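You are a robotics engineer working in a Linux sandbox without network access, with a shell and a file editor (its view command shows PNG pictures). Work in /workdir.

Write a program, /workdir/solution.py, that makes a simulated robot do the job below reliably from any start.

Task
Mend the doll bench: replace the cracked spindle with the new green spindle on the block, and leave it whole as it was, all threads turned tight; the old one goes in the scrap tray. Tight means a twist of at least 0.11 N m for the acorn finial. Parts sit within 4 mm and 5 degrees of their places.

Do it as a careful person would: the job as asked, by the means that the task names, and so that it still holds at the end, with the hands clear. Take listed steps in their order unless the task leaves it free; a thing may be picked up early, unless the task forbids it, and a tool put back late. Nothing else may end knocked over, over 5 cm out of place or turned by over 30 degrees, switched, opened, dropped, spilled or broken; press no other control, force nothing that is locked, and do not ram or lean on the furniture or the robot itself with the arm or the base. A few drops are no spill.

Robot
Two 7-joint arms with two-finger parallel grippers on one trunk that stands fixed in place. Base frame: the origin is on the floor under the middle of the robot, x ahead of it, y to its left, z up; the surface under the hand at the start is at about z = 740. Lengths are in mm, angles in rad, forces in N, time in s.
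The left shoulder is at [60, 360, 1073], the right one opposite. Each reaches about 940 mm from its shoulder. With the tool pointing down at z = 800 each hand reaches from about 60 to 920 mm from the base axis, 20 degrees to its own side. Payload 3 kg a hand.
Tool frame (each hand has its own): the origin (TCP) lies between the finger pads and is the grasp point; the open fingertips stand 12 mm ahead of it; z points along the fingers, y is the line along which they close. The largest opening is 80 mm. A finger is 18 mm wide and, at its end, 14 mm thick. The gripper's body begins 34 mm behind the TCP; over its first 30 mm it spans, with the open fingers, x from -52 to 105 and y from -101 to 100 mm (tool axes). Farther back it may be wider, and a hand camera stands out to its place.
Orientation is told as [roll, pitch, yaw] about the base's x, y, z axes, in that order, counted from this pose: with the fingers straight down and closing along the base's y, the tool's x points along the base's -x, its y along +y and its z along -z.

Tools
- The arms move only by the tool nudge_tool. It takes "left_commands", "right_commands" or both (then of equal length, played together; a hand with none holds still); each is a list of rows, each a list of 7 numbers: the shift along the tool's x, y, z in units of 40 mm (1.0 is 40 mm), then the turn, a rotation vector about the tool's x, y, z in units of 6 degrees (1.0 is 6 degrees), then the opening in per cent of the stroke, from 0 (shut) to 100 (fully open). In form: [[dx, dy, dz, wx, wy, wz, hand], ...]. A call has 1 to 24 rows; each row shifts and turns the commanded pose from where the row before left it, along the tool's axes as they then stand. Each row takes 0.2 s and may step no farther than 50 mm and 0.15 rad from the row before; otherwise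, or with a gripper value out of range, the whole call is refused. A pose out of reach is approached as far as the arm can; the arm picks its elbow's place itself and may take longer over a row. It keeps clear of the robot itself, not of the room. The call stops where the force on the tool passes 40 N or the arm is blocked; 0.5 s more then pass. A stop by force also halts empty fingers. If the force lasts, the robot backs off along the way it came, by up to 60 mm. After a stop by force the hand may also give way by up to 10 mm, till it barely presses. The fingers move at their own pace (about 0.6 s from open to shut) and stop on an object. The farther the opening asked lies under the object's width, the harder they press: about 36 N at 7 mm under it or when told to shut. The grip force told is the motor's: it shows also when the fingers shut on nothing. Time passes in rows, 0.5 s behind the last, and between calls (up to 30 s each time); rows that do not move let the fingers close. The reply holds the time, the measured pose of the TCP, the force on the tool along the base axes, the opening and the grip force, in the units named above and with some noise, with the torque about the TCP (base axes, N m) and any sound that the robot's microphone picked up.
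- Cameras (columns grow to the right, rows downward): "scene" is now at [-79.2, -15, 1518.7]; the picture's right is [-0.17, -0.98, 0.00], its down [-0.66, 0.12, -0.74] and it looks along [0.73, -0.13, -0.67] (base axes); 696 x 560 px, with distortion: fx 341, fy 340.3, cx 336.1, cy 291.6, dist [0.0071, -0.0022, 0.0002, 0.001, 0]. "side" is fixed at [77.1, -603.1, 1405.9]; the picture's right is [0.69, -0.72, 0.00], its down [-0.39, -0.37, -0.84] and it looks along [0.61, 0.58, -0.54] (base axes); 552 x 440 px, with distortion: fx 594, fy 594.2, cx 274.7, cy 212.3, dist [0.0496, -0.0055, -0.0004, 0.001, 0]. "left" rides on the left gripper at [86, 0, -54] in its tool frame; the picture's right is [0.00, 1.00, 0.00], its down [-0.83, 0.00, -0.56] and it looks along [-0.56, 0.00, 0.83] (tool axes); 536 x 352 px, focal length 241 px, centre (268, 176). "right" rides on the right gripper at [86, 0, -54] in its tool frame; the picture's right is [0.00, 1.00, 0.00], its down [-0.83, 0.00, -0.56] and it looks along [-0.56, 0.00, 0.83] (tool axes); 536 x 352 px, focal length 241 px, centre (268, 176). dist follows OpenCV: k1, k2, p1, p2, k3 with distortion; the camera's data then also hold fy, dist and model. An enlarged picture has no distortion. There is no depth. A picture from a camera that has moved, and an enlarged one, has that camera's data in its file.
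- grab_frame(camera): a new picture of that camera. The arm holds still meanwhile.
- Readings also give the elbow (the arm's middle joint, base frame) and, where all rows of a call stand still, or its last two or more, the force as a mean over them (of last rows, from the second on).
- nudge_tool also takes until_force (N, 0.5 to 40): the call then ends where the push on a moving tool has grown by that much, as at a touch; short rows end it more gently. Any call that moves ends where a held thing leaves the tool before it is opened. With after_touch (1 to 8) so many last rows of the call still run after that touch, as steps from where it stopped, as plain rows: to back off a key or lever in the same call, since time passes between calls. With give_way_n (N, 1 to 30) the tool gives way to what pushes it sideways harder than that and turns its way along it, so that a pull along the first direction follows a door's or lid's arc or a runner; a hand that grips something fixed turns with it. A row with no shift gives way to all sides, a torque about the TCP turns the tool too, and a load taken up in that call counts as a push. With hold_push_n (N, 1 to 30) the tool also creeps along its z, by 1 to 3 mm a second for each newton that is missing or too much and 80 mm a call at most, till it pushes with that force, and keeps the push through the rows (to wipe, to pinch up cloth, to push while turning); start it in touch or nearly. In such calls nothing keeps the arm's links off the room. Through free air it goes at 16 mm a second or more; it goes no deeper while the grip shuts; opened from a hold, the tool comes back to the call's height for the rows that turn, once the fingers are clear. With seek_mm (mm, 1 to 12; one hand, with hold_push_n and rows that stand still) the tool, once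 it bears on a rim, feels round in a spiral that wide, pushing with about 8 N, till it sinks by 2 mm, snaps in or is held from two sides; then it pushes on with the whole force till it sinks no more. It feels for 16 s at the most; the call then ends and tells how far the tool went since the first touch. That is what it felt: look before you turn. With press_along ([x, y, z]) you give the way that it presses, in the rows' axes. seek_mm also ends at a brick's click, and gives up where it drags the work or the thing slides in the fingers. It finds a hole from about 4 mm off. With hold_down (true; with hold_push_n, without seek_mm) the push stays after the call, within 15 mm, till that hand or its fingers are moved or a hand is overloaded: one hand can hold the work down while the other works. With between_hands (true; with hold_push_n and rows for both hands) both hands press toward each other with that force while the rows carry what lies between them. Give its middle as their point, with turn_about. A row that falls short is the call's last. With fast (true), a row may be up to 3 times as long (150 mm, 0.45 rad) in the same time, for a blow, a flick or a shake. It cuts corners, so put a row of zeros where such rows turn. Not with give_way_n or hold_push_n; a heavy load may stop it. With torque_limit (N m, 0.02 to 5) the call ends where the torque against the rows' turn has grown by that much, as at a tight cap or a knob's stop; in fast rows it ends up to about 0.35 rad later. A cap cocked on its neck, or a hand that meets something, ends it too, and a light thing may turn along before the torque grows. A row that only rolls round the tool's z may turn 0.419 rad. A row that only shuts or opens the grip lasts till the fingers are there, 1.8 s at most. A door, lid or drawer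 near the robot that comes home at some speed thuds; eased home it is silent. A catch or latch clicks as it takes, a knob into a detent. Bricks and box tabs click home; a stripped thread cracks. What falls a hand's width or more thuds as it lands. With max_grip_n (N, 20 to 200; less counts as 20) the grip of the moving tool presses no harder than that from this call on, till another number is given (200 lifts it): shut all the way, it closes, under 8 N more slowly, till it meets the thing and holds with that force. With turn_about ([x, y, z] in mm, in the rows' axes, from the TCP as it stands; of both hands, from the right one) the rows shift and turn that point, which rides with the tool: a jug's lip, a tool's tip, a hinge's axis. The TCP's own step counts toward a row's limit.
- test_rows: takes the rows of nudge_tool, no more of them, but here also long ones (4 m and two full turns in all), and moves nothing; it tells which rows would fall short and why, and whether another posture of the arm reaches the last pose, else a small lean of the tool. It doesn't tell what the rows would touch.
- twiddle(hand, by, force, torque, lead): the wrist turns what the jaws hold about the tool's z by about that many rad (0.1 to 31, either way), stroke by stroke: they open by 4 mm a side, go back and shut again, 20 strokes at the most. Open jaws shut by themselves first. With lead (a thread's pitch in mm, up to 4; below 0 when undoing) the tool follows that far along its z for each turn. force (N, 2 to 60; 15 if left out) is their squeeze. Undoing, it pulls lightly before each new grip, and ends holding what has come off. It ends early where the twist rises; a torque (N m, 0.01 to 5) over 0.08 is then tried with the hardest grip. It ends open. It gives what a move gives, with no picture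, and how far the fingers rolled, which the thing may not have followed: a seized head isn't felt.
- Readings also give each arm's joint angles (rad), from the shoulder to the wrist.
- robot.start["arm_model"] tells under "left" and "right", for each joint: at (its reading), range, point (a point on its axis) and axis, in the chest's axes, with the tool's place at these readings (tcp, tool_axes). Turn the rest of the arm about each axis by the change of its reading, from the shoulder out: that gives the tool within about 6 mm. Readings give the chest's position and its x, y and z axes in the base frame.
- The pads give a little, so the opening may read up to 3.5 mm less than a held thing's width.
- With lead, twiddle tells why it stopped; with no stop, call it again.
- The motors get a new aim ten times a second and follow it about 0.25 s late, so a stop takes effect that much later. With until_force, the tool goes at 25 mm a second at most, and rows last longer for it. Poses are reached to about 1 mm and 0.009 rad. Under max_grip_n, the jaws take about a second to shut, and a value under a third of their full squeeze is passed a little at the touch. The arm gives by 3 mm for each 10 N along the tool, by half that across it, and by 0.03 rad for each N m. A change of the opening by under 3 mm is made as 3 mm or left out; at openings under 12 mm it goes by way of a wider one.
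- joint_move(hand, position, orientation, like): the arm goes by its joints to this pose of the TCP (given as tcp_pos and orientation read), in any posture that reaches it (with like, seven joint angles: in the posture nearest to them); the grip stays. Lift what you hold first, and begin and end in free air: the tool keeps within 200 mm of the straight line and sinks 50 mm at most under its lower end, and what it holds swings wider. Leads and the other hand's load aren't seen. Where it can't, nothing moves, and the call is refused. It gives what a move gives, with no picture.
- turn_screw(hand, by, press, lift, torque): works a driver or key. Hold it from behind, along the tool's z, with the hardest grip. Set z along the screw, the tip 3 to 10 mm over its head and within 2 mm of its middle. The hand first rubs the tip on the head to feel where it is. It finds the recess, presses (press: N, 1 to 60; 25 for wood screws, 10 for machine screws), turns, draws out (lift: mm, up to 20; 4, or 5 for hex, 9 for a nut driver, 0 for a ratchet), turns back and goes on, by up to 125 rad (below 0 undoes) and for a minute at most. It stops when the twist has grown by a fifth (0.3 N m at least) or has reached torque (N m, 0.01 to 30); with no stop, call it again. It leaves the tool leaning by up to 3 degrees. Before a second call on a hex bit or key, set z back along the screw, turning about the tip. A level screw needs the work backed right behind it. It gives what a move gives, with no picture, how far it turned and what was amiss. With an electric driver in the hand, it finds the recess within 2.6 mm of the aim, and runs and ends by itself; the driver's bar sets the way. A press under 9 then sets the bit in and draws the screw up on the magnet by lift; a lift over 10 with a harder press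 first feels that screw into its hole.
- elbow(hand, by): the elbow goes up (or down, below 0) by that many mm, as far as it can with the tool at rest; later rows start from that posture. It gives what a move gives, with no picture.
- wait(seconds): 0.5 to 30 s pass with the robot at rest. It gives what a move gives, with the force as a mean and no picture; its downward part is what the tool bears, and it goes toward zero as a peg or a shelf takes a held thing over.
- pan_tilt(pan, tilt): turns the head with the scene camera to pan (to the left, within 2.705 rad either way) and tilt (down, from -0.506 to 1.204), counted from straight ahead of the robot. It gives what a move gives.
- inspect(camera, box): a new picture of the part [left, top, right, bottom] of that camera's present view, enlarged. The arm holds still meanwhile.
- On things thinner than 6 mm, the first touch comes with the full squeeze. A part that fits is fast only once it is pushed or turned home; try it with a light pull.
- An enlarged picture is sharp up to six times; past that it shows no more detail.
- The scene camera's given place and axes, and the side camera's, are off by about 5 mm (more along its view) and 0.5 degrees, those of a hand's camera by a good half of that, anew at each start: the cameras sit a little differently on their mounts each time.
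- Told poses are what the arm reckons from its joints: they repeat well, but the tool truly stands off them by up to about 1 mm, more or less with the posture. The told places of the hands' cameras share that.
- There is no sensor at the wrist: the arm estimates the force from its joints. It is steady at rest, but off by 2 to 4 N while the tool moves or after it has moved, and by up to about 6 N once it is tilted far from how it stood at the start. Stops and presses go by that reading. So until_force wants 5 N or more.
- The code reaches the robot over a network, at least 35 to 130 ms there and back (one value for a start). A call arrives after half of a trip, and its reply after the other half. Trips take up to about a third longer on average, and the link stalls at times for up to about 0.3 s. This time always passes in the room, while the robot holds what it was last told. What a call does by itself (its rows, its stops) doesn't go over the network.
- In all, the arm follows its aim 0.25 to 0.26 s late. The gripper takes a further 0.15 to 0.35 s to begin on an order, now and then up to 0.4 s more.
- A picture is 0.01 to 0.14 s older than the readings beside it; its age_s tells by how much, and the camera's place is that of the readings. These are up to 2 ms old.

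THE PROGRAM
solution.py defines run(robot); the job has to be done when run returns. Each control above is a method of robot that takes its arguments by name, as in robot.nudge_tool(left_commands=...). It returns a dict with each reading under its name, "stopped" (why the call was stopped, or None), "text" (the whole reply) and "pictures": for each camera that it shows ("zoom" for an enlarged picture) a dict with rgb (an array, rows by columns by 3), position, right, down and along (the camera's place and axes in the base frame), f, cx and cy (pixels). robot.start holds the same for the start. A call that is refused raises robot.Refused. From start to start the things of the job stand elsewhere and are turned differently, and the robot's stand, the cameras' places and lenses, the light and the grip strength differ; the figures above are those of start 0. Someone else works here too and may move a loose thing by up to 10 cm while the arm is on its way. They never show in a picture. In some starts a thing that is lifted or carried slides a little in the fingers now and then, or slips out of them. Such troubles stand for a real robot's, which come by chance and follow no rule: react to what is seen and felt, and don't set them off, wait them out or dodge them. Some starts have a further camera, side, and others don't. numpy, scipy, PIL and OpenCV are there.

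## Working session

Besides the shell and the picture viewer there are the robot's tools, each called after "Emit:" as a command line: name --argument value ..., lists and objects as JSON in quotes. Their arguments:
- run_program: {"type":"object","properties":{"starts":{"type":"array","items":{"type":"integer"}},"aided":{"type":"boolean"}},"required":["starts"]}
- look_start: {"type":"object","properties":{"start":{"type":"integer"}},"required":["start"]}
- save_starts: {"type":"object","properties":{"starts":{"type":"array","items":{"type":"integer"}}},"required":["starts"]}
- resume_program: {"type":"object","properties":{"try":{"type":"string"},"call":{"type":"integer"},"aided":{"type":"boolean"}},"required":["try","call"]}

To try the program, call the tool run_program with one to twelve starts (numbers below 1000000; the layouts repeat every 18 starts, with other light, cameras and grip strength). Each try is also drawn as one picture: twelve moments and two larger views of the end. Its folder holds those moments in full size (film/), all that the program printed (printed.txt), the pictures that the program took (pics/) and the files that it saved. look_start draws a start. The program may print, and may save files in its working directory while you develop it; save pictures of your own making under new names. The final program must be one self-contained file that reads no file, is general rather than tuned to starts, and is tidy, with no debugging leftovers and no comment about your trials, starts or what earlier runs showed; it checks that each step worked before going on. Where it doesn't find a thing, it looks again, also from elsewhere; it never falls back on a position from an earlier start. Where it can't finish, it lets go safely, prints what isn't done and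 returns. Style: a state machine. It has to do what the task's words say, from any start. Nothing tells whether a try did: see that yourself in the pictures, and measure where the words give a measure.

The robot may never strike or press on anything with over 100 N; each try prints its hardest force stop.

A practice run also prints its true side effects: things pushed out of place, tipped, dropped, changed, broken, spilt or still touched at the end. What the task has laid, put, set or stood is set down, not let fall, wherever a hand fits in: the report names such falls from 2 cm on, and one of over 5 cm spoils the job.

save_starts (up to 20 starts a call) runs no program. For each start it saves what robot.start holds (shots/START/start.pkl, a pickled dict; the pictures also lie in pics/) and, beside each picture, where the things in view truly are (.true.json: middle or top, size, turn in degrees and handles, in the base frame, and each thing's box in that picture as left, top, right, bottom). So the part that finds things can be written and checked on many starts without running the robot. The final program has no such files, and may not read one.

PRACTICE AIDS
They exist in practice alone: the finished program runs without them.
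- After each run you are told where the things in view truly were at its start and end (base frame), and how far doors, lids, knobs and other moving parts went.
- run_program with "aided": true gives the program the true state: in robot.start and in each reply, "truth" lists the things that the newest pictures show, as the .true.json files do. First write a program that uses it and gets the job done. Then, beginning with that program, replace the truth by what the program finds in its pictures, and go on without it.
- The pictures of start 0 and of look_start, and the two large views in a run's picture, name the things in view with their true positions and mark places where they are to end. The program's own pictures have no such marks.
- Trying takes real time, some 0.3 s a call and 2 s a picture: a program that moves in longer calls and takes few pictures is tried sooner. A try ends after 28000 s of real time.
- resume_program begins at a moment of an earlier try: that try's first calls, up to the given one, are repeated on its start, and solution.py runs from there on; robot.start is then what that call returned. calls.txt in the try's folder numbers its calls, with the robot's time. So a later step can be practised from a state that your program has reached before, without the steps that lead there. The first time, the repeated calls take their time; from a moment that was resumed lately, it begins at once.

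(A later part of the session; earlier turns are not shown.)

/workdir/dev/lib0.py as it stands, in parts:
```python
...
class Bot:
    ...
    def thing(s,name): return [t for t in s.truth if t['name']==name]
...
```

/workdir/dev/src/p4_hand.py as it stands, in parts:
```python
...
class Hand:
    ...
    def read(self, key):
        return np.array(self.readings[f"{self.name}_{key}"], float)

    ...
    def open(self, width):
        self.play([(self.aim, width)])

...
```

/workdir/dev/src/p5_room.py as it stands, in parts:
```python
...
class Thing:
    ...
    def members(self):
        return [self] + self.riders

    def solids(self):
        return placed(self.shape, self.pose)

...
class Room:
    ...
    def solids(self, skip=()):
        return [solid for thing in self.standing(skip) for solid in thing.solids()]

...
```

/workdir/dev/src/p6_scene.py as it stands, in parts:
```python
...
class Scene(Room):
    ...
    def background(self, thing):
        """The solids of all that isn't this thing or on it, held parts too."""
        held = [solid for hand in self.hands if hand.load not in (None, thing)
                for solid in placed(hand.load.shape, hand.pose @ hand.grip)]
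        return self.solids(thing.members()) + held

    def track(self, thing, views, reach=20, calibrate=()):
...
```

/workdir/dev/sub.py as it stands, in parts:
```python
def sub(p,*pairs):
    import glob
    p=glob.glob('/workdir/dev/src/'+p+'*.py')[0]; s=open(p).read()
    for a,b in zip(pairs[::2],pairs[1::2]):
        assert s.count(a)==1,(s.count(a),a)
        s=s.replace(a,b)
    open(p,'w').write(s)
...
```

```bash
cd /workdir; cat dev/src/p8_job.py
```

```text
# ------------------------------------------------------------------------------- the job

class State(enum.Enum):
    SURVEY = "find the bench, the tray and the new spindle"
    STUDY = "find the cracked spindle"
    TURN_BENCH = "turn the bench to suit both hands"
    TAKE_APART = "take off the finials, the crest board and the rail"
    PULL = "pull out the cracked spindle"
    SCRAP = "lay the cracked spindle in the tray"
    BUILD = "fit the new spindle, the rail, the crest board and the finials"
    TIGHTEN = "tighten the finials"
    TURN_BACK = "stand the bench as it stood"
    CHECK = "check the work"
    DONE = "done"


HOLD_FORCE = 28
TIGHT = 0.17            # N m
THREAD_LENGTH = THREAD_TURNS * THREAD_PITCH


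def inward(finial):
    """Yaws of a hand over this finial, from the bench's own, whose camera faces the bench."""
    return np.array([-25, 0, 25]) * DEG + np.pi * (finial.seat[0, 3] > 0)


class Job:
    def __init__(self, robot):
        readings = dict(robot.start)
        self.hands = [Hand(robot, name, readings) for name in ("left", "right")]
        self.holder, self.worker = self.hands
        self.scene = Scene(self.hands, Camera("scene", readings["pictures"]["scene"]))
        self.bench = self.scene.bench
        self.plan = None
        self.views = []
        self.first_pose = None      # of the bench
        self.held_at = None         # the spot of the seat that the holder presses on
        self.state = State.SURVEY

    def run(self):
        setbacks = 0
        while self.state is not State.DONE:
            try:
                self.state = getattr(self, self.state.name.lower())()
            except Setback as setback:
                print(f"Trying to {self.state.value}: {setback}.")
                setbacks += 1
                if setbacks > 1:
                    return
                self.back_off()
        print("The bench is mended.")

    def back_off(self):
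        hand = self.worker
        hand.aim = hand.pose
        if not hand.load:
            hand.open(min(max(hand.width + 8, 30), 80))
        hand.reach(raised(hand.aim, 50), 10)

    # ---- looking

    def overview(self, round_number=0):
        """Views from the free hands and the head, from other places in each round."""
        x, y, z = ((520, 250, 1200), (640, 190, 1150), (430, 350, 1230))[round_number % 3]
        hands = [hand for hand in self.hands if not (self.held_at and hand is self.holder)]
        for hand in hands:
            self.scene.travel(hand, tool_pose((x, hand.side * y, z), 0), None if hand.load else 80)
        return [self.scene.look(hand) for hand in hands] + [self.scene.look()]

    def find_crack(self):
        scene = self.scene
        for side in (-90, 90, -60, -120, 60, 120):
            goal = self.plan.lookout(side * DEG, 110, 265)
            if goal is not None:
                scene.travel(self.worker, goal)
                view = scene.look_at_back(self.worker)
                if not scene.track(self.bench, [view]):
                    raise Setback("the bench isn't where it was")
                marks = scene.crack_marks(view)
                if marks.max() > 0.1 + 2 * np.sort(marks)[-2]:
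                    return scene.spindles[int(marks.argmax())]
        raise Setback("no spindle shows a crack")

    def watch(self):
        """The holder's view of the bench's back, with its camera set right by the bench."""
        hand = self.holder
        self.let_go()
        goal = self.plan.watch_pose()
        if gap(hand.aim, goal)[0] > 25:
            self.scene.travel(hand, goal, 80)
        view = self.scene.look_at_back(hand)
        result = fit(self.bench.whole(), self.bench.pose, [view], np.zeros(6),
                     self.scene.background(self.bench), 12, [hand.camera])
        print("watch", round(result.support, 2), result.count, hand.camera.error)
        if result.support < FOUND:
            raise Setback("the bench isn't where it was")
        return view

    # ---- holding the bench

    def hold(self, spot):
        """Has the holder press the seat down at this spot."""
        hand = self.holder
        if self.held_at == spot and hand.read("wrist_force")[2] > HOLD_FORCE - 12:
            return
        if self.held_at:
            self.lift_holder()
        else:
            self.scene.travel(hand, hold_poses(self.bench.pose, spot)[0], 24)
            self.scene.refind(self.bench, self.worker)
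            hand.move(hold_poses(self.bench.pose, spot)[1], 30)
        over, on = hold_poses(self.bench.pose, spot)[2:]
        self.held_at = spot
        hand.move(over, 15)
        hand.reach(on, 4)
        hand.push(HOLD_FORCE, hold_down=True)
        if hand.read("wrist_force")[2] < HOLD_FORCE - 12 or abs(hand.pose[2, 3] - on[2, 3]) > 5:
            self.let_go()
            raise Setback("the holder doesn't bear on the seat")

    def lift_holder(self):
        self.holder.aim = self.holder.pose
        self.holder.move(raised(self.holder.aim, 16), 8)

    def let_go(self):
        if self.held_at:
            high, back = hold_poses(self.bench.pose, self.held_at)[:2]
            self.held_at = None
            self.lift_holder()
            self.holder.move(back, 20)
            self.holder.move(high, 30)

    def rest(self, hand):
        if hand is self.holder:
            self.let_go()
        self.scene.travel(hand, tool_pose((400, hand.side * 430, 1180), 0))

    # ---- moving the bench

    def carry_bench(self, goal):
        """Lifts the bench a little by its crest board and stands it at the goal."""
        hand, crest = self.worker, self.scene.crest
        for _ in range(3):
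            shift, angle = gap(self.bench.pose, goal)
            if shift < 10 and angle < 4 * DEG:
                return
            way = np.array(self.plan.bench_way(goal)[0])
            grasp = max(crest.grasps(), key=lambda g: hand.arm.solve(way @ crest.seat @ g)[1].min())
            self.approach(hand, crest, [grasp], 40)
            path = [where @ crest.seat @ grasp for where in self.plan.bench_way(goal)[0]]
            self.close_on(hand, crest, path[0])
            hand.reach(raised(path[0], 6), 3)
            hand.follow([raised(where, 6) for where in path])
            hand.reach(at_height(hand.aim, path[0][2, 3]), 3)
            self.bench.settle(footing(hand.pose @ np.linalg.inv(crest.seat @ grasp)))
            hand.open(40)
            hand.move(raised(hand.aim, 75), 25)
            self.scene.refind(self.bench, hand)
        raise Setback("the bench won't stand where it should")

    # ---- handling parts

    def approach(self, hand, part, grasps, opening, slack=0.12):
        """Brings the open hand over a part and sees it there; returns the best of the grasps."""
        scene = self.scene
        for _ in range(4):
            goals = [part.pose @ grasp for grasp in grasps]
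            grasp = grasps[scene.roomiest(hand, goals, opening=opening, touch=[part], slack=slack)]
            scene.travel(hand, raised(part.pose @ grasp, 62), opening)
            if scene.refind(self.bench if part.base is self.bench else part, hand) < 8:
                return grasp
        raise Setback(f"the {part.name} keeps moving")

    def lower_onto(self, hand, goal):
        above = raised(goal, 30)
        hand.go(hand.arm.between(hand.aim, above, 20, 0.1) + hand.arm.between(above, goal, 8, 0.1))

    def close_on(self, hand, part, goal):
        self.lower_onto(hand, goal)
        hand.shut()
        if abs(hand.width - part.width) > 3.5:
            raise Setback(f"the jaws closed to {hand.width} mm on the {part.name}")

    def take(self, hand, part, grasps=None, opening=None):
        """Grips a part where it is."""
        grasp = self.approach(hand, part, grasps or part.grasps(), opening or part.width + 17)
        if part.round and part.pose[2, 2] > 0.9:
            part.pose, grasp = part.pose @ turn("z", yaw_of(grasp)), turn("z", -yaw_of(grasp)) @ grasp
        goal = part.pose @ grasp
        self.close_on(hand, part, goal)
        off = (np.linalg.inv(goal) @ hand.pose)[:3, 3] * (1, 0, 1)
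        hand.load, hand.grip = part, np.linalg.inv(grasp @ pose(off))
        part.put_on(None)

    def release(self, hand, where, base=None):
        """Opens the hand on the held part, which is then at that pose, and rises."""
        part = hand.load
        hand.open(part.width + 14)
        hand.load, part.pose = None, where
        if base:
            part.put_on(base, np.linalg.inv(base.pose) @ where)
        hand.move(raised(hand.aim, 62), 15)

    def park(self, hand):
        scene, part = self.scene, hand.load
        where = self.plan.parking_pose(hand)
        scene.travel(hand, raised(where @ np.linalg.inv(hand.grip), 30))
        scene.check_grip(hand, scene.look(hand))
        goal = where @ np.linalg.inv(hand.grip)
        hand.reach(raised(goal, 8), 10)
        hand.reach(raised(goal, -0.7), 3)
        self.release(hand, where)
        scene.refind(part, hand)

    def lay(self, hand, laying, base=None):
        """Lays the spindle down; a hanging one is stood on its foot and tipped between the fingers."""
        first = laying.arc[0]
        self.scene.travel(hand, raised(first, 45))
        hand.move(raised(first, 6), 12)
        stop = hand.follow([raised(first, 2), *laying.arc], max_grip_n=20)
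        if stop and gap(hand.pose, laying.arc[-1])[0] > 20:
            raise Setback(f"laying the spindle down was stopped: {stop}")
        self.release(hand, laying.spindle, base)

    def fit_part(self, part, seat):
        """Brings the held part down into this seat on the bench and lets go of it there."""
        hand, scene = self.worker, self.scene

        def goal(seat, height=0.0):
            return raised(self.bench.pose @ seat @ np.linalg.inv(hand.grip), height)

        yaws = inward(part) if part in scene.finials else np.arange(0, 360, 10 if part.round else 360) * DEG
        seats = [seat @ turn("z", yaw) for yaw in yaws]
        seat = seats[scene.roomiest(hand, [goal(seat) for seat in seats], opening=part.width + 14,
                                    touch=self.bench.members())]
        above = STUD_TOP + 28 - seat[2, 3]
        near = part.clear - (seat - part.seat)[2, 3]
        scene.travel(hand, goal(pose((0, 40, 0)) @ seat, above))
        scene.refind(self.bench, hand)
        hand.move(goal(seat, above))
        hand.move(goal(seat, near))
        scene.refind(self.bench, hand)
        scene.check_grip(hand, self.watch())
        hand.move(goal(seat, near - 4), 4)
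        if part is scene.new:
            hand.reach(goal(seat, 9), 2)
            for _ in range(3):
                hand.push(30)
            hand.reach(hand.pose, 2)
        else:
            hand.sink(goal(seat, -0.5), 10)
        print(part.name, "height", hand.pose[2, 3] - goal(seat)[2, 3], hand.read("wrist_force"))
        self.release(hand, self.bench.pose @ seat, self.bench)
        scene.refind(self.bench, hand)
        scene.misfit(part, self.watch())

    # ---- the finials' threads

    def over_finial(self, finial):
        """Brings the open hand over a finial; returns the pose for a low grip across the arch."""
        finial.put_on(self.bench, pose(finial.rest[:3, 3]))
        self.approach(self.worker, finial, [tool_pose(UP * 17, yaw) for yaw in inward(finial)], 33.6)
        grips = np.array([self.bench.pose @ finial.seat @ tool_pose(UP * 17, yaw) for yaw in (0, np.pi)])
        grip = grips[np.argmax(self.worker.arm.solve(grips)[1])]
        self.worker.move(at_height(grip, self.worker.aim[2, 3]), 40)
        return grip

    def loosen(self, finial, grip):
        """A short stroke with a hard grip, low on a finial that is down on the crest board."""
        hand = self.worker
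        forth = [grip @ turn("z", a * DEG) for a in np.linspace(35, -35, 7)]
        self.close_on(hand, finial, forth[0])
        stop = hand.follow(forth[1:])
        hand.open(33.6)
        if stop:
            raise Setback(f"the stroke was stopped: {stop}")

    def wring(self, grip):
        """Turns a finial that is down on the crest board until its twist is reached."""
        hand = self.worker
        for _ in range(3):
            self.lower_onto(hand, grip @ turn("z", -17 * DEG))
            reply = hand.call("twiddle", hand=hand.name, by=0.6, force=20, torque=TIGHT, lead=THREAD_PITCH)
            hand.aim, hand.opening = hand.pose, 33.6
            hand.move(raised(hand.aim, 62), 20)
            self.scene.look(hand)

    def spin(self, finial, way, turns):
        """Long strokes with a light grip, high enough for the fingers to pass over the arch."""
        hand = self.worker
        place = (self.bench.pose @ finial.seat)[:3, 3] + 25 * UP
        hand.move(tool_pose(place, yaw_of(hand.aim)), 10, 30.4)
        ends = (hand.read("joint angles")[6] - hand.arm.limits[6] + (-0.25, 0.25)) * hand.arm.sign
        hand.go(hand.roll(hand.aim, way * min(way * ends)))
        start, stroke = hand.aim, np.ptp(ends)
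        forth = hand.roll(start, way * stroke)
        for _ in range(int(np.ceil(turns * 2 * np.pi / stroke))):
            stop = hand.play([(where, 0.0) for where in [start, *forth, forth[-1]]], max_grip_n=20)
            if stop or abs(hand.width - finial.width) > 3.5:
                raise Setback(f"the fingers lost the finial: {stop or hand.width}")
            stop = hand.play([(where, 30.4) for where in [*forth[::-1], start]])
            if stop:
                raise Setback(f"the stroke was stopped: {stop}")
        hand.move(raised(start, 55), 25)

    # ---- the states

    def survey(self):
        scene = self.scene
        for round_number in range(3):
            self.views = self.overview(round_number)
            if scene.search(self.bench, self.views):
                scene.track(self.bench, self.views, 5, [view.camera for view in self.views])
                if scene.search(scene.tray, self.views) & scene.search(scene.stand, self.views):
                    scene.map = TableMap(self.views, scene.solids())
                    toward = scene.new.pose[1, 3] - scene.tray.pose[1, 3]
                    self.worker, self.holder = sorted(self.hands, key=lambda h: -h.side * toward)
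                    self.plan = Planner(scene, self.worker, self.holder)
                    return State.STUDY
        raise Setback("the bench, the tray or the new spindle isn't to be seen")

    def study(self):
        hand, scene = self.worker, self.scene
        self.rest(self.holder)
        goals = [self.plan.lookout(side * DEG, 45, 310) for side in (0, 90, 180, 270)]
        for goal in sorted((g for g in goals if g is not None), key=hand.arm.unwound_yaw, reverse=True):
            scene.travel(hand, goal, 60)
            self.views.append(scene.look(hand))
        cameras = [scene.head_camera] + [each.camera for each in self.hands]
        if not (scene.track(self.bench, self.views, 12, cameras)
                and scene.track(scene.tray, self.views, 8) and scene.track(scene.new, self.views, 8)):
            return State.SURVEY
        scene.map = TableMap(self.views, scene.solids())
        scene.cracked = self.find_crack()
        scene.cracked.name = "cracked spindle"
        scene.cracked.rests = scene.new.rests = [LYING]
        scene.new.seat = scene.cracked.seat
        self.first_pose = self.bench.pose
        return State.TURN_BENCH

    def turn_bench(self):
        self.carry_bench(self.plan.work_pose())
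        return State.TAKE_APART

    def take_apart(self):
        hand, scene = self.worker, self.scene
        part = hand.load or next((part for part in (*scene.finials, scene.crest, scene.rail)
                                  if part.base is self.bench), None)
        if part is None:
            return State.PULL
        if not hand.load:
            self.hold(self.plan.thread_spot)
            if part in scene.finials:
                grip = self.over_finial(part)
                if part.rest[2, 3] < ACORN_Z + 1:
                    self.loosen(part, grip)
                    part.put_on(self.bench, raised(part.seat, THREAD_LENGTH))
                    self.spin(part, 1, THREAD_TURNS + 0.4)
                else:
                    self.spin(part, 1, 1.5)
            rest = part.rest
            self.take(hand, part, [tool_pose(UP * part.grip_z, yaw) for yaw in inward(part)] if part.round else None)
            start = hand.aim
            hand.reach(raised(start, 5), 2)
            if hand.resting_force() < -9:
                hand.reach(start, 2)
                hand.load = None
                part.put_on(self.bench, rest)
                raise Setback(f"the {part.name} doesn't come off")
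            hand.move(raised(start, part.clear), 5)
        self.park(hand)
        return State.TAKE_APART

    def pull(self):
        hand, part = self.worker, self.scene.cracked
        self.hold(self.plan.pull_spot)
        self.take(hand, part, opening=24)
        for height in (3, 6, 9, 12, 24):
            hand.reach(at_height(hand.aim, TABLE_Z + SPINDLE_Z + 89 + height), 2)
            print("holder", self.holder.pose[:3, 3], self.holder.read("wrist_force"))
        self.scene.refind(self.bench, hand)
        hand.move(at_height(hand.aim, TABLE_Z + STUD_TOP + part.grip_z + 15), 20)
        return State.SCRAP

    def scrap(self):
        scene, part = self.scene, self.scene.cracked
        hand = next((hand for hand in self.hands if hand.load), None)
        if hand is None:
            hand = max(self.hands, key=lambda each: self.plan.scrap_grasps(each)[1])
            self.rest(self.worker if hand is self.holder else self.holder)
            self.take(hand, part, self.plan.scrap_grasps(hand)[0], 30)
            hand.move(raised(hand.aim, 40), 10)
        other = self.worker if hand is self.holder else self.holder
        self.rest(other)
        laying, room = self.plan.tray_laying(hand, hand.grip)
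        if room < 11 and room < self.plan.scrap_grasps(other)[1] - 7:
            self.lay(hand, self.plan.handover_laying(hand, other))
            scene.refind(part, hand)
            return State.SCRAP
        if room < 0:
            raise Setback("the tray is out of reach")
        scene.travel(hand, raised(laying.arc[0], 90))
        scene.refind(scene.tray, hand)
        self.lay(hand, self.plan.tray_laying(hand, hand.grip)[0], scene.tray)
        scene.refind(part, hand)
        if hand is self.holder:
            self.rest(hand)
        return State.BUILD

    def build(self):
        hand, scene = self.worker, self.scene
        part = next((part for part in (scene.new, scene.rail, scene.crest, *scene.finials[::-1])
                     if part.base is not self.bench), None)
        if part is None:
            return State.TIGHTEN
        if not hand.load:
            self.watch()
            self.take(hand, part)
            hand.move(raised(hand.aim, 25), 5)
        self.fit_part(part, raised(part.seat, THREAD_LENGTH * (part in scene.finials)))
        return State.BUILD

    def tighten(self):
        for finial in self.scene.finials:
            if finial.rest[2, 3] > ACORN_Z + 1:
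                self.hold(self.plan.thread_spot)
                self.over_finial(finial)
                self.spin(finial, -1, THREAD_TURNS + 1.4)
                finial.put_on(self.bench, finial.seat)
                self.wring(self.over_finial(finial))
        view = self.watch()
        for part in self.bench.riders:
            self.scene.misfit(part, view)
        self.rest(self.holder)
        return State.TURN_BACK

    def turn_back(self):
        self.carry_bench(self.first_pose)
        return State.CHECK

    def check(self):
        self.rest(self.worker)
        return State.DONE


def run(robot):
    Job(robot).run()
```

```bash
cd /workdir; cat dev/debug.py dev/build.py dev/lg.sh dev/off.py dev/sub.py dev/show.py
```

```text
# ---- development wrapper
import pickle, time, traceback, base64, zlib
LOG=open('log.txt','w')
_print=print
def print(*a):
    line=' '.join(str(x) for x in a).replace('\n',' ')
    LOG.write(line+'\n'); LOG.flush()
    if line.startswith(('Trying','The bench','Not done','ERR')): _print(line)
np.set_printoptions(suppress=True,precision=2,linewidth=200)
DBG={'n':0,'truth':{}, 'pics':0}
def truth_bench():
    th=DBG.get('last') or []
    s=[t for t in th if t['name']=='doll bench seat']
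    if not s: return None
    s=s[0]; T=pose(s['centre'])@turn('z',s['yaw']*DEG)@pose((0,32.5,-101))
    A=[(0,-32.5)];B=[s['centre'][:2]]
    for t in th:
        if 'centre' not in t or t is s: continue
        l=apply(np.linalg.inv(T),t['centre'])
        if abs(l[1])<3 and 110<l[2]<216 and t['tilt']<2:
            xs=np.array([-88,-51,-17,0,17,51,88]); x=xs[np.argmin(abs(xs-l[0]))]
            if abs(x-l[0])<2.5 and ('spindle' not in t['name'] or 'rail' in t['name'] or abs(l[2]-117)<2): A.append((x,0));B.append(t['centre'][:2])
    A=np.array(A,float);B=np.array(B,float); a=A-A.mean(0); b=B-B.mean(0)
    num=(a[:,0]*b[:,1]-a[:,1]*b[:,0]).sum()+57.3**2*np.sin(s['yaw']*DEG); den=(a*b).sum()+57.3**2*np.cos(s['yaw']*DEG)
    R=turn('z',np.arctan2(num,den))
    return pose((*(B.mean(0)-R[:2,:2]@A.mean(0)),740))@R
def short(t): return f"{t['name'][:12]} {[int(x) for x in t['centre']]} {t['yaw']:.0f}/{t['tilt']}".replace(', ',',')
_call=Hand.call
def call(self,control,/,**k):
    r=_call(self,control,**k); DBG['n']+=1
    if r.get('truth') and control in('grab_frame','inspect'): DBG['last']=r['truth']
    if control not in('grab_frame','inspect'):
        L=self.readings;h=self.name
        extra=[l[:260] for l in r['text'].split('\n') if not l.startswith(('left_','right_','chest','head','time_s','right joints','left joints','stopped'))]
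        rows=k.get(h+'_commands',[])
        print(f"  {DBG['n']} {control[:5]} {h[0]} t{L['time_s']:.0f} n{len(rows)} {L[h+'_tcp_pos']} y{yaw_of(self.pose)/DEG:.1f} t{tilt_of(self.pose)/DEG:.1f} F{L[h+'_wrist_force']} Tz{L[h+'_wrist_torque'][2]} w{L[h+'_gripper_width']} g{L[h+'_finger_force']} q{np.round(L[h+'_joint angles'],2).tolist()} {r['stopped'] or ''} {extra or ''}".replace(', ',','))
    return r
Hand.call=call
_view=Scene.view_of
def view_of(self,camera,picture,hand):
    v=_view(self,camera,picture,hand); DBG['pics']+=1
    rec=dict(picture=dict(picture,rgb=cv2.imencode('.png',picture['rgb'])[1]),hand=hand and hand.name,truth=DBG.get('last'),error=v.camera.error.copy(),
        fingers=hand and (hand.width,hand.pose),balls=[b for o in self.hands if o is not hand for b in zip(*o.balls_now())],
        loads=[(h.load and self.things.index(h.load),h.grip,None,h.pose) for h in self.hands],
        things=[(t.name,t.pose,getattr(t,'base',None) and self.things.index(t.base),getattr(t,'rest',None)) for t in self.things])
    pickle.dump(rec,open(f"v{DBG['n']:04d}.pkl",'wb'))
    print(f"  {DBG['n']} view {hand and hand.name}")
    return v
Scene.view_of=view_of
_fit=fit
def fit(shape,start,views,play,others=(),reach=12,calibrate=()):
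    r=_fit(shape,start,views,play,others,reach,calibrate); DBG['fit']=r; return r
_track=Scene.track
def track(self,thing,views,*a,**k):
    before=thing.pose; ok=_track(self,thing,views,*a,**k); r=DBG['fit']
    d=np.linalg.inv(before)@thing.pose
    msg=f"    track {thing.name} ok={ok} s{r.support:.2f} n{r.count} at {thing.pose[:3,3]} moved {d[:3,3]} {heading(d[:3,0])/DEG:.2f}"
    if thing is self.bench:
        T=truth_bench()
        if T is not None: e=np.linalg.inv(T)@thing.pose; msg+=f" ERR {e[:2,3]} {heading(e[:3,0])/DEG:.2f}"
    elif DBG.get('last'):
        c=apply(thing.pose,(thing.boxes[:,0].min(0)+thing.boxes[:,1].max(0))/2)
        t=min((t for t in DBG['last'] if 'centre' in t),key=lambda t:np.linalg.norm(c-t['centre']),default=None)
        if t: msg+=f" ERR {c-t['centre']} {short(t)}"
    print(msg); return ok
Scene.track=track
_grip=Scene.check_grip
def check_grip(self,hand,view):
    part=hand.load; g=hand.grip; _grip(self,hand,view); r=DBG['fit']; d=np.linalg.inv(hand.pose)@r.pose
    msg=f"    grip {part.name} {view.camera.name} s{r.support:.2f} n{r.count} shift {d[:3,3]} pitch {d[0,2]/DEG:.1f} foot {(d@g-g)[:3,3]} used={g is not hand.grip}"
    if DBG.get('last'):
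        c=apply(hand.pose@hand.grip,(part.boxes[:,0].min(0)+part.boxes[:,1].max(0))/2)
        t=min((t for t in DBG['last'] if 'centre' in t),key=lambda t:np.linalg.norm(c-t['centre']),default=None)
        if t: msg+=f" ERR {hand.pose[:3,:3].T@(c-t['centre'])} tilt {t['tilt']}"
    print(msg)
Scene.check_grip=check_grip
_search=Scene.search
def search(self,thing,*a,**k):
    ok=_search(self,thing,*a,**k); print(f"    search {thing.name} ok={ok} s{DBG.get('found')} {thing.pose[:3,3] if ok else ''}"); return ok
Scene.search=search
_find=find
def find(*a,**k):
    r=_find(*a,**k); DBG['found']=round(r.support,2); return r
def dump(job):
    r=job.hands[0].robot; v=job.views; job.views=[]; rd=job.hands[0].readings
    for h in job.hands: h.robot=None; h.readings=None
    def plain(o):
        if isinstance(o,(Job,Hand,Arm,Camera,Thing,Room,TableMap,Planner)):
            if id(o) in memo: return ('ref',memo[id(o)])
            memo[id(o)]=len(memo); n=memo[id(o)]
            return ('obj',n,type(o).__name__,{k:plain(x) for k,x in o.__dict__.items() if k not in('distances','shape','boxes','skin')})
        if isinstance(o,State): return ('state',o.name)
        if isinstance(o,list): return ('list',[plain(x) for x in o])
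        return ('val',o)
    memo={}
    data=plain(job)
    for h in job.hands: h.robot=r; h.readings=rd
    job.views=v
    return zlib.compress(pickle.dumps(data))
def load(blob,robot):
    memo={}
    def build(d):
        if d[0]=='ref': return memo[d[1]]
        if d[0]=='state': return State[d[1]]
        if d[0]=='list': return [build(x) for x in d[1]]
        if d[0]=='val': return d[1]
        o=object.__new__(globals()[d[2]]); memo[d[1]]=o
        for k,x in d[3].items(): setattr(o,k,build(x))
        if isinstance(o,Thing):
            o.shape={'bench':FRAME,'tray':TRAY,'block':STAND,'rail':RAIL,'crest board':CREST,'finial':ACORN}.get(o.name,SPINDLE); o.boxes,o.skin=bounds(o.shape),skin(o.shape)
        if isinstance(o,TableMap):
            o.distances=(ndimage.distance_transform_edt(np.arange(o.SHAPE[2])*o.CELL>=o.heights[...,None])-0.5)*o.CELL
        return o
    job=build(pickle.loads(zlib.decompress(blob)))
    rd=dict(robot.start) if robot else {}
    for h in job.hands: h.robot=robot; h.readings=rd
    return job
def wrap(name):
    f=getattr(Job,name)
    def g(self):
        print(f"== {name} after call {DBG['n']} t={self.worker.readings['time_s']} cpu={time.process_time():.0f}")
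        open(f"s{DBG['n']:04d}.bin",'wb').write(dump(self))
        if name==STOP_AT: raise KeyboardInterrupt
        return f(self)
    setattr(Job,name,g)
for st in State:
    if st is not State.DONE: wrap(st.name.lower())
def run(robot):
    try:
        if RESUME:
            job=load(base64.b64decode(RESUME[1]),robot); DBG['n']=RESUME[0]
            fresh=Job.__new__(Job)
        else: job=Job(robot)
        if EXPERIMENT: EXPERIMENT(job)
        else: job.run()
    except KeyboardInterrupt: pass
    except Exception:
        print('ERR',traceback.format_exc()[-900:])
"""build.py [final] [stop=state] [resume=run:call] [exp=file]"""
import sys,glob,base64
src=''.join(open(f).read() for f in sorted(glob.glob('/workdir/dev/src/p*.py')))
a=dict((x.split('=')+[''])[:2] for x in sys.argv[1:])
if 'final' not in a:
    src+='\nSTOP_AT=%r\nRESUME=None\nEXPERIMENT=None\n'%a.get('stop')
    if 'resume' in a:
        run,n=a['resume'].split(':'); src+='RESUME=(%d,%r)\n'%(int(n),base64.b64encode(open(f'/workdir/runs/{run}/s{int(n):04d}.bin','rb').read()).decode())
    src+=open('/workdir/dev/debug.py').read()
    if 'exp' in a: src+=open(a['exp']).read()
open('/workdir/solution.py','w').write(src)
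compile(src,'solution.py','exec')
#!/bin/bash
# lg.sh run from to : compact log between call numbers
awk -v a=$2 -v b=$3 '/^  [0-9]+ /{n=$1} n>=a&&n<=b' /workdir/runs/$1/log.txt | sed -E 's/ q\[[^]]*\]//; s/ +/ /g; s/\[ /[/g; s/ nudge//; s/ view (left|right|None)$/ V/; s/ ok=True//; s/ at \[[^]]*\]//' | cut -c1-${W:-170}
exec(open('/workdir/dev/vt.py').read())
import builtins
_dbg=open('/workdir/dev/debug.py').read()
import zlib,base64
exec(_dbg[_dbg.index('def load(blob'):_dbg.index('def wrap(name')])
import re
def state(run,n=None):
    fs=sorted(glob.glob(f'/workdir/runs/{run}/s*.bin')); f=fs[-1] if n is None else f'/workdir/runs/{run}/s{n:04d}.bin'
    job=load(open(f,'rb').read(),None); n=int(f[-8:-4])
    rd=job.hands[0].readings
    for h in job.hands:
        ls=[l for l in open(f'/workdir/runs/{run}/log.txt') if re.match(r'  \d+ \w+ '+h.name[0]+' t',l) and int(l.split()[0])<=n]
        q=json.loads(re.search(r' q(\[.*?\])',ls[-1]).group(1))
        rd[h.name+'_joint angles']=q; rd[h.name+'_gripper_width']=float(re.search(r' w([\d.]+)',ls[-1]).group(1)); rd[h.name+'_tcp_pos']=h.aim[:3,3]
        rd[h.name+'_orientation']=Rotation.from_matrix(h.aim[:3,:3]*(-1,1,-1)).as_euler('xyz')
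    return job
def first(s): return os.path.basename(glob.glob(f'/workdir/runs/01[678]_start{s}')[0])
def plan_image(job,extra=(),k=0.45):
    m=job.scene.map; x0,x1,y0,y1=330,1130,-700,500
    im=np.zeros((int((x1-x0)*k),int((y1-y0)*k),3),np.uint8)
    X,Y=np.meshgrid(x1-np.arange(im.shape[0])/k,y1-np.arange(im.shape[1])/k,indexing='ij')
    i=np.clip(np.rint((X-250)/10).astype(int),0,99); j=np.clip(np.rint((Y+850)/10).astype(int),0,169)
    im[:]=np.where(m.top[i,j][...,None],(150,190,220),(60,60,60)); im[...,0]+=(m.heights[i,j]/280*190).astype(np.uint8)*(~m.top[i,j])
    def px(p): return np.rint(np.column_stack([(y1-p[:,1])*k,(x1-p[:,0])*k])).astype(np.int32)
    col={GREEN:(0,150,0),YELLOW:(0,230,230),GREY:(120,110,110),PALE:(200,230,250),PLAIN:(0,0,0),HIDDEN:(0,0,0)}
    for s in sorted(job.scene.solids(),key=lambda s:s.corners[:,2].max()): cv2.fillConvexPoly(im,cv2.convexHull(px(s.corners)),col[s.colour])
    for sol,c in extra:
        for s in sol: cv2.polylines(im,[cv2.convexHull(px(s.corners))],True,c,1)
    return im
def rec_view(run,n,job):
    r=pickle.load(open(f'/workdir/runs/{run}/v{n:04d}.pkl','rb')); p=dict(r['picture']); p['rgb']=cv2.imdecode(p['rgb'],1)
    cam=object.__new__(Camera); cam.error=r['error']; sc=job.scene
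    v=View(cam,p,placed(finger_solids(r['fingers'][0]),r['fingers'][1]) if r['fingers'] else [],r['balls'])
    for t,(name,ps,base,rest) in zip(sc.things,r['things']): t.pose=ps; t.riders=[]
    for t,(name,ps,base,rest) in zip(sc.things,r['things']):
        if isinstance(t,Part):
            t.base=None if base is None else sc.things[base]; t.rest=rest
            if t.base: t.base.riders.append(t)
    for h,(l,g,b,ps) in zip(job.hands,r['loads']):
        h.load=None if l is None else sc.things[l]; h.grip=g; h.bias=b; h.aim=ps
        h.readings[h.name+'_tcp_pos']=ps[:3,3]; h.readings[h.name+'_orientation']=Rotation.from_matrix(ps[:3,:3]*(-1,1,-1)).as_euler('xyz')
    return v,p['rgb'],r
def sub(p,*pairs):
    import glob
    p=glob.glob('/workdir/dev/src/'+p+'*.py')[0]; s=open(p).read()
    for a,b in zip(pairs[::2],pairs[1::2]):
        assert s.count(a)==1,(s.count(a),a)
        s=s.replace(a,b)
    open(p,'w').write(s)
def between(p,start,end,new):
    import glob
    p=glob.glob('/workdir/dev/src/'+p+'*.py')[0]; s=open(p).read()
    a=s.index(start); b=s.index(end,a+1) if end else len(s)
    open(p,'w').write(s[:a]+new+s[b:])
"""show.py run n n n : overlays of the things as believed"""
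exec(open('/workdir/dev/off.py').read())
run=sys.argv[1]; job=state(run); ims=[]
for n in sys.argv[2:]:
    v,rgb,r=rec_view(run,int(n),job); sol=job.scene.solids()
    for h in job.hands:
        if h.load: sol+=placed(h.load.shape,h.pose@h.grip)
    im=overlay(v,rgb,sol,s=min(700/rgb.shape[1],460/rgb.shape[0])); cv2.putText(im,n,(5,20),0,0.7,(255,255,255),2); ims.append(im)
cv2.imwrite('/workdir/pics/show.png',grid(ims,2))
```

```bash
cd /workdir; W=230 dev/lg.sh 022_start13 169 215; ls runs/022_start13 runs/022_start13/film; cat dev/vt.py | head -60
```

```text
 169 l t341 n4 [647.5,-14.4,830.2] y-99.2 t-64.0 F[0.9,2.0,0.7] Tz0.03 w24.2 g0.1 
 170 l t343 n3 [649.3,-15.7,845.2] y-99.1 t-64.9 F[-0.3,2.5,-0.2] Tz0.07 w24.2 g0.1 
 171 l t344 n5 [658.4,59.4,845.3] y-98.8 t-63.8 F[1.0,1.6,0.3] Tz-0.04 w24.2 g0.0 
 172 l t346 n5 [664.0,98.6,945.9] y-98.8 t-63.8 F[0.5,2.1,0.2] Tz0.01 w24.2 g0.1 
 173 l t347 n2 [665.1,98.2,944.4] y-99.2 t-64.2 F[-0.6,1.6,-0.6] Tz0.17 w24.2 g0.1 
 174 l t351 n16 [400.1,431.1,1178.5] y-0.2 t0.0 F[0.1,0.9,-0.3] Tz0.0 w24.2 g0.0 
 175 l t352 n2 [400.5,429.9,1180.0] y0.3 t0.1 F[0.0,1.2,-1.0] Tz-0.03 w24.2 g0.0 
 176 r t359 n20 [626.2,130.1,867.2] y-240.1 t26.9 F[-0.3,2.3,-0.4] Tz0.19 w9.7 g26.4 
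 177 r t360 n2 [626.6,128.6,867.2] y-240.1 t27.1 F[-0.7,3.2,-1.2] Tz0.18 w9.7 g27.1 
 178 r t361 n5 [626.1,128.3,827.8] y-240.1 t27.1 F[-0.5,1.1,-0.2] Tz0.3 w9.7 g27.1 
 179 r t365 n13 [605.6,164.3,770.1] y-240.1 t27.1 F[-0.4,3.0,-0.1] Tz0.27 w9.9 g16.3 
 180 r t366 n1 [605.6,164.3,770.1] y-240.1 t27.1 F[-0.3,3.1,0.0] Tz0.27 w23.9 g0.1 
 181 r t368 n6 [605.5,164.2,832.7] y-240.1 t27.1 F[0.5,0.8,-1.7] Tz0.28 w23.9 g0.0 
 182 V
 track cracked spindle s0.97 n183 moved [0. -0.69 0.18] -0.00 ERR [-0.43 0.96 0. ] cracked spin [620,139,746] -153/92
== scrap after call 182 t=367.8 cpu=2
 183 r t374 n24 [400.1,-431.4,1058.8] y0.3 t-0.3 F[0.4,1.3,-1.7] Tz0.15 w23.9 g0.1 
 184 r t375 n4 [399.6,-431.2,1177.8] y0.3 t-0.2 F[0.2,2.1,-2.0] Tz0.11 w23.9 g0.1 
 185 r t376 n2 [400.7,-430.1,1179.4] y-0.1 t-0.2 F[-1.4,1.5,-1.4] Tz0.05 w23.9 g0.1 
 186 l t380 n13 [605.8,165.6,813.9] y-60.2 t0.1 F[-0.7,1.2,-1.4] Tz0.15 w30.2 g0.0 
 187 l t381 n2 [606.2,164.7,815.2] y-60.2 t0.0 F[-0.5,1.5,-1.4] Tz0.11 w30.2 g0.1 
 188 V
 track cracked spindle s0.71 n159 moved [0. 1.49 -3.3 ] -0.00 ERR [2.51 -1.16 0. ] cracked spin [620,139,746] -153/92
 189 l t383 n7 [609.3,162.2,753.1] y-60.2 t0.0 F[-1.4,1.1,-0.9] Tz-0.02 w30.2 g0.1 
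 190 l t384 n2 [609.3,162.2,753.3] y-60.2 t0.0 F[-1.5,1.0,-0.9] Tz-0.03 w9.9 g27.3 
 191 l t386 n6 [609.0,162.3,792.9] y-60.2 t0.0 F[-0.2,1.1,-0.3] Tz-0.12 w9.9 g27.4 
 192 r t387 n2 [400.3,-430.4,1179.1] y-0.1 t-0.2 F[0.8,2.4,0.1] Tz0.23 w23.9 g0.1 
 193 l t390 n12 [814.3,134.7,847.0] y23.6 t-0.2 F[-1.9,1.6,-0.6] Tz0.03 w9.9 g26.8 
 194 V
 grip cracked spindle left s0.97 n60 shift [-2.65 0.39 -3.05] pitch 1.6 foot [-2.41 0.39 -0.79] used=True ERR [-4.32 0.46 -1.09] tilt 92
 track tray s0.56 n315 moved [0.2 0.28 0. ] -0.01 ERR [-0.01 -0.18 0. ] scrap tray [854,132,756] -176/0
 195 l t392 n3 [811.9,132.6,799.1] y23.6 t-1.5 F[-1.2,0.4,-1.1] Tz0.1 w9.9 g26.8 
 196 l t393 n5 [811.8,132.8,760.0] y23.6 t-1.5 F[0.9,-0.1,-1.5] Tz0.08 w9.9 g26.6 
 197 l t394 n3 [812.6,132.2,756.7] y23.6 t-1.6 F[-0.1,0.5,2.4] Tz-0.04 w10.4 g16.5 
 198 l t396 n1 [812.5,132.1,756.4] y23.5 t-1.7 F[1.2,0.5,2.5] Tz-0.06 w23.2 g0.1 
 199 l t398 n6 [811.8,132.1,816.3] y23.6 t-1.6 F[-1.1,-0.2,-0.4] Tz-0.09 w23.2 g0.1 
 200 V
 track cracked spindle ok=False s0.00 n0 moved [0. 0. 0.] -0.00 ERR [2.11 3.88 0. ] cracked spin [837,141,750] -70/92
Trying to lay the cracked spindle in the tray: the cracked spindle isn't where it was.
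 201 r t399 n1 [400.3,-430.4,1179.1] y-0.2 t-0.2 F[1.2,2.0,-0.3] Tz0.21 w31.9 g0.1 
 202 r t401 n7 [399.9,-430.4,1229.3] y-0.1 t-0.2 F[0.4,3.6,-3.0] Tz0.24 w31.9 g0.0 
== scrap after call 202 t=400.9 cpu=3
 203 r t402 n3 [399.8,-429.8,1180.2] y-0.1 t0.3 F[0.9,1.5,0.7] Tz0.15 w31.9 g0.1 
Trying to lay the cracked spindle in the tray: the left hand has no room.
runs/022_start13:
calls.txt
film
film.png
log.txt
pics
printed.txt
s0168.bin
s0182.bin
s0202.bin
solution.py
v0182.pkl
v0188.pkl
v0194.pkl
v0200.pkl

runs/022_start13/film:
00_338s.png
01_338s.png
02_359s.png
03_359s.png
04_359s.png
05_380s.png
06_380s.png
07_401s.png
08_401s.png
09_401s.png
10_402s.png
11_402s.png
import sys,pickle,json,glob,time
import numpy as np,cv2
np.set_printoptions(suppress=True,precision=2,linewidth=170)
import os
src=''.join(open(f).read() for f in sorted(glob.glob('/workdir/dev/src/p*.py')))
exec(compile(src,'sol','exec'),globals())
def whole(acorns=True,crest=True,rail=True,skip=None):
    s=list(FRAME)
    for x in SPINDLE_XS:
        if x!=skip: s+=placed(SPINDLE,pose((x,0,SPINDLE_Z)))
    if rail: s+=placed(RAIL,pose((0,0,RAIL_Z)))
    if crest: s+=placed(CREST,pose((0,0,CREST_Z)))
    if acorns:
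        for x in POST_XS: s+=placed(ACORN,pose((x,0,ACORN_Z)))
    return s
def overlay(view,rgb,solids,others=(),s=2):
    im=cv2.resize(np.ascontiguousarray(rgb[...,::-1]),None,fx=s,fy=s,interpolation=cv2.INTER_CUBIC)
    m=cv2.resize(view.masked.astype(np.uint8),None,fx=s,fy=s,interpolation=cv2.INTER_NEAREST)
    cs,_=cv2.findContours(m,cv2.RETR_LIST,cv2.CHAIN_APPROX_NONE); cv2.drawContours(im,cs,-1,(255,255,0),1)
    if solids:
        p,n,c=view.outline(solids,list(others)); px=view.pixels(p)
        miss,w=view.edges(px,n,c,3)
        for q,mi,wi in zip(px,miss,w):
            cv2.circle(im,tuple(np.rint(((q+0.5)*s-0.5)*8).astype(int)),8,(255,0,255) if wi>0.5 and abs(mi)<1.5 else (0,0,255),-1,cv2.LINE_AA,3)
    return im
def grid(ims,cols):
    h=max(i.shape[0] for i in ims); w=max(i.shape[1] for i in ims)
    ims=[np.pad(i,((0,h-i.shape[0]),(0,w-i.shape[1]),(0,0))) for i in ims]
    while len(ims)%cols: ims.append(ims[0]*0)
    return np.vstack([np.hstack(ims[i:i+cols]) for i in range(0,len(ims),cols)])
def tpose(t,off=(0,0,0)):
    return pose(t['centre'])@turn('z',t['yaw']*DEG)@pose(off)
def shot_truth(s):
    th={}
    for f in glob.glob(f'/workdir/shots/{s}/pics/*.true.json'):
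        for t in json.load(open(f))['things']:
            if 'centre' in t: th[(t['name'],tuple(t['centre']))]=t
    return list(th.values())
def xyyaw(T): return np.array([T[0,3],T[1,3],heading(T[:3,0])/DEG])
```

```bash
cd /workdir; python3 dev/show.py 022_start13 182 188 194 200
```

```text
(no output)
```

View /workdir/pics/show.png

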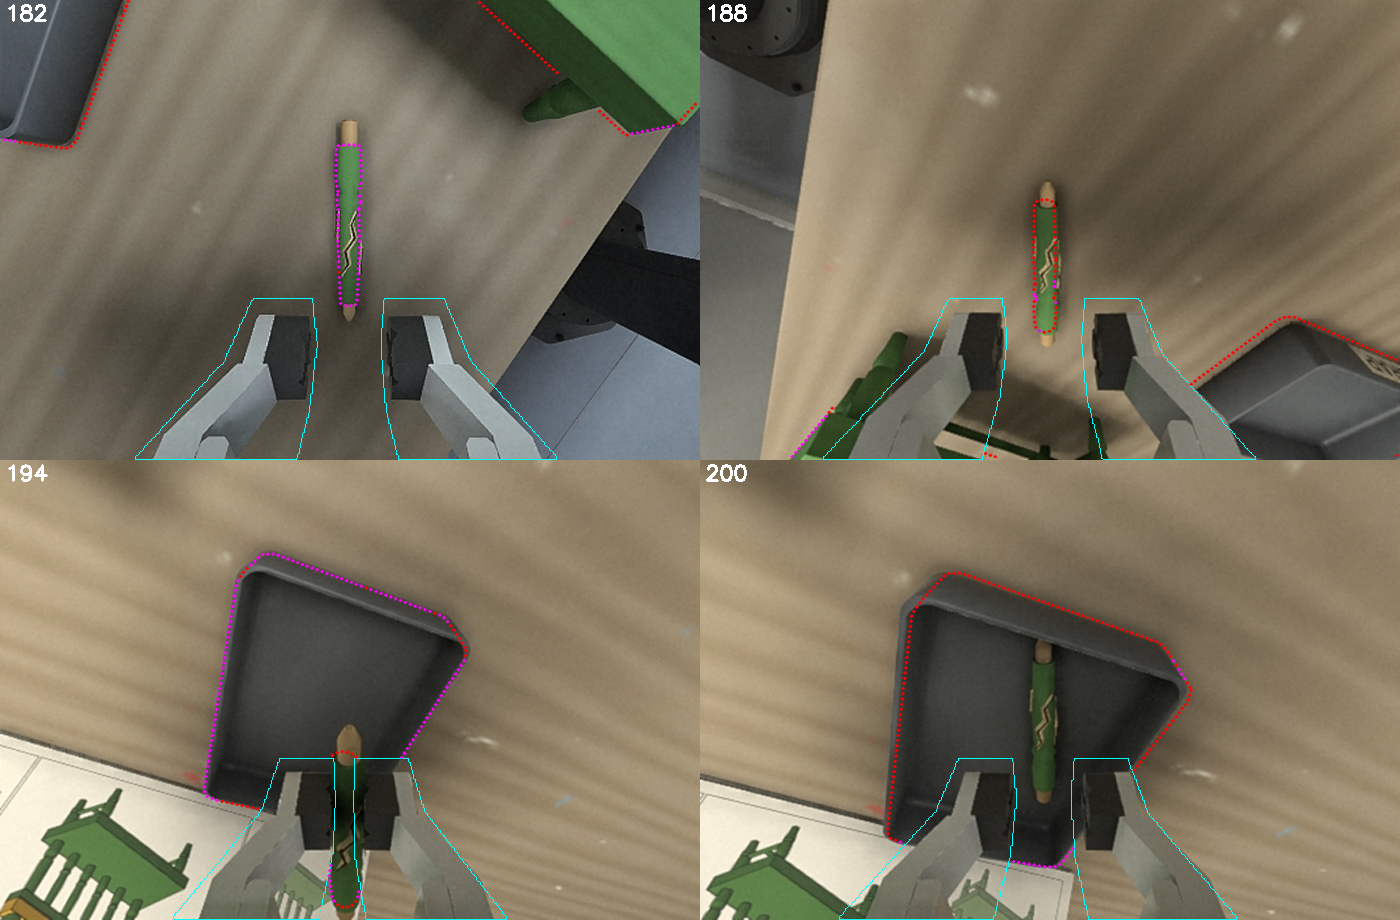

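```bash
cd /workdir; cat > /tmp/e.py <<'E'
exec(open('/workdir/dev/sub.py').read())
sub('p6','''        return self.solids(thing.members()) + held
''','''        around = [self.tray] * (thing in self.tray.riders)
        return self.solids(thing.members() + around) + held
''')
E
python3 /tmp/e.py; python3 dev/build.py resume=022_start13:182; tail -3 runs/022_start13/calls.txt | cut -c1-200; sed -n 180,184p runs/022_start13/calls.txt | cut -c1-200
```

```text
201 398.8 s nudge_tool
202 400.9 s nudge_tool
203 402.4 s nudge_tool
180 365.8 s nudge_tool
181 367.8 s nudge_tool
182 367.9 s grab_frame
183 373.8 s nudge_tool
184 375.2 s nudge_tool
```

Emit:
resume_program --try "runs/022_start13" --call 182 --aided true

```text
start 13: the program ran to its end; ended at 851 s after 243 calls; force stops 0; side effects: none; picture: runs/023_start13/film.png
truly, at the start (base frame, mm): doll bench seat middle [687.0, 73.0, 841.0], turned -82.0 degrees; green spindle middle [712.0, 128.0, 857.0], turned -82.0 degrees; green spindle middle [716.0, 94.0, 857.0], turned -82.0 degrees; green spindle middle [600.0, -206.0, 806.0], turned -80.0 degrees; green spindle middle [726.0, 27.0, 857.0], turned -82.0 degrees; spindle rail middle [719.0, 77.0, 907.0], turned -82.0 degrees; yellow crest board middle [719.0, 77.0, 933.0], turned -82.0 degrees; acorn finial middle [707.0, 165.0, 946.0], turned -82.0 degrees; acorn finial middle [731.0, -10.0, 946.0], turned -82.0 degrees; cracked spindle middle [721.0, 61.0, 857.0], turned -82.0 degrees; doll scrap top [854.0, 132.0, 744.0], turned -176.0 degrees; block middle [605.0, -233.0, 752.0], turned -80.0 degrees
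truly, at the end (base frame, mm): doll bench seat middle [689.0, 72.0, 841.0], turned -82.0 degrees; green spindle middle [714.0, 127.0, 857.0], turned -82.0 degrees; green spindle middle [719.0, 93.0, 857.0], turned -82.0 degrees; green spindle middle [724.0, 59.0, 857.0], turned 48.0 degrees; green spindle middle [728.0, 26.0, 857.0], turned -82.0 degrees; spindle rail middle [721.0, 76.0, 907.0], turned -82.0 degrees; yellow crest board middle [721.0, 76.0, 933.0], turned -82.0 degrees; acorn finial middle [709.0, 163.0, 946.0], turned 14.0 degrees; acorn finial middle [734.0, -11.0, 946.0], turned -158.0 degrees; cracked spindle middle [836.0, 143.0, 750.0], turned -69.0 degrees; doll scrap top [854.0, 132.0, 744.0], turned -176.0 degrees
The bench is mended.
```

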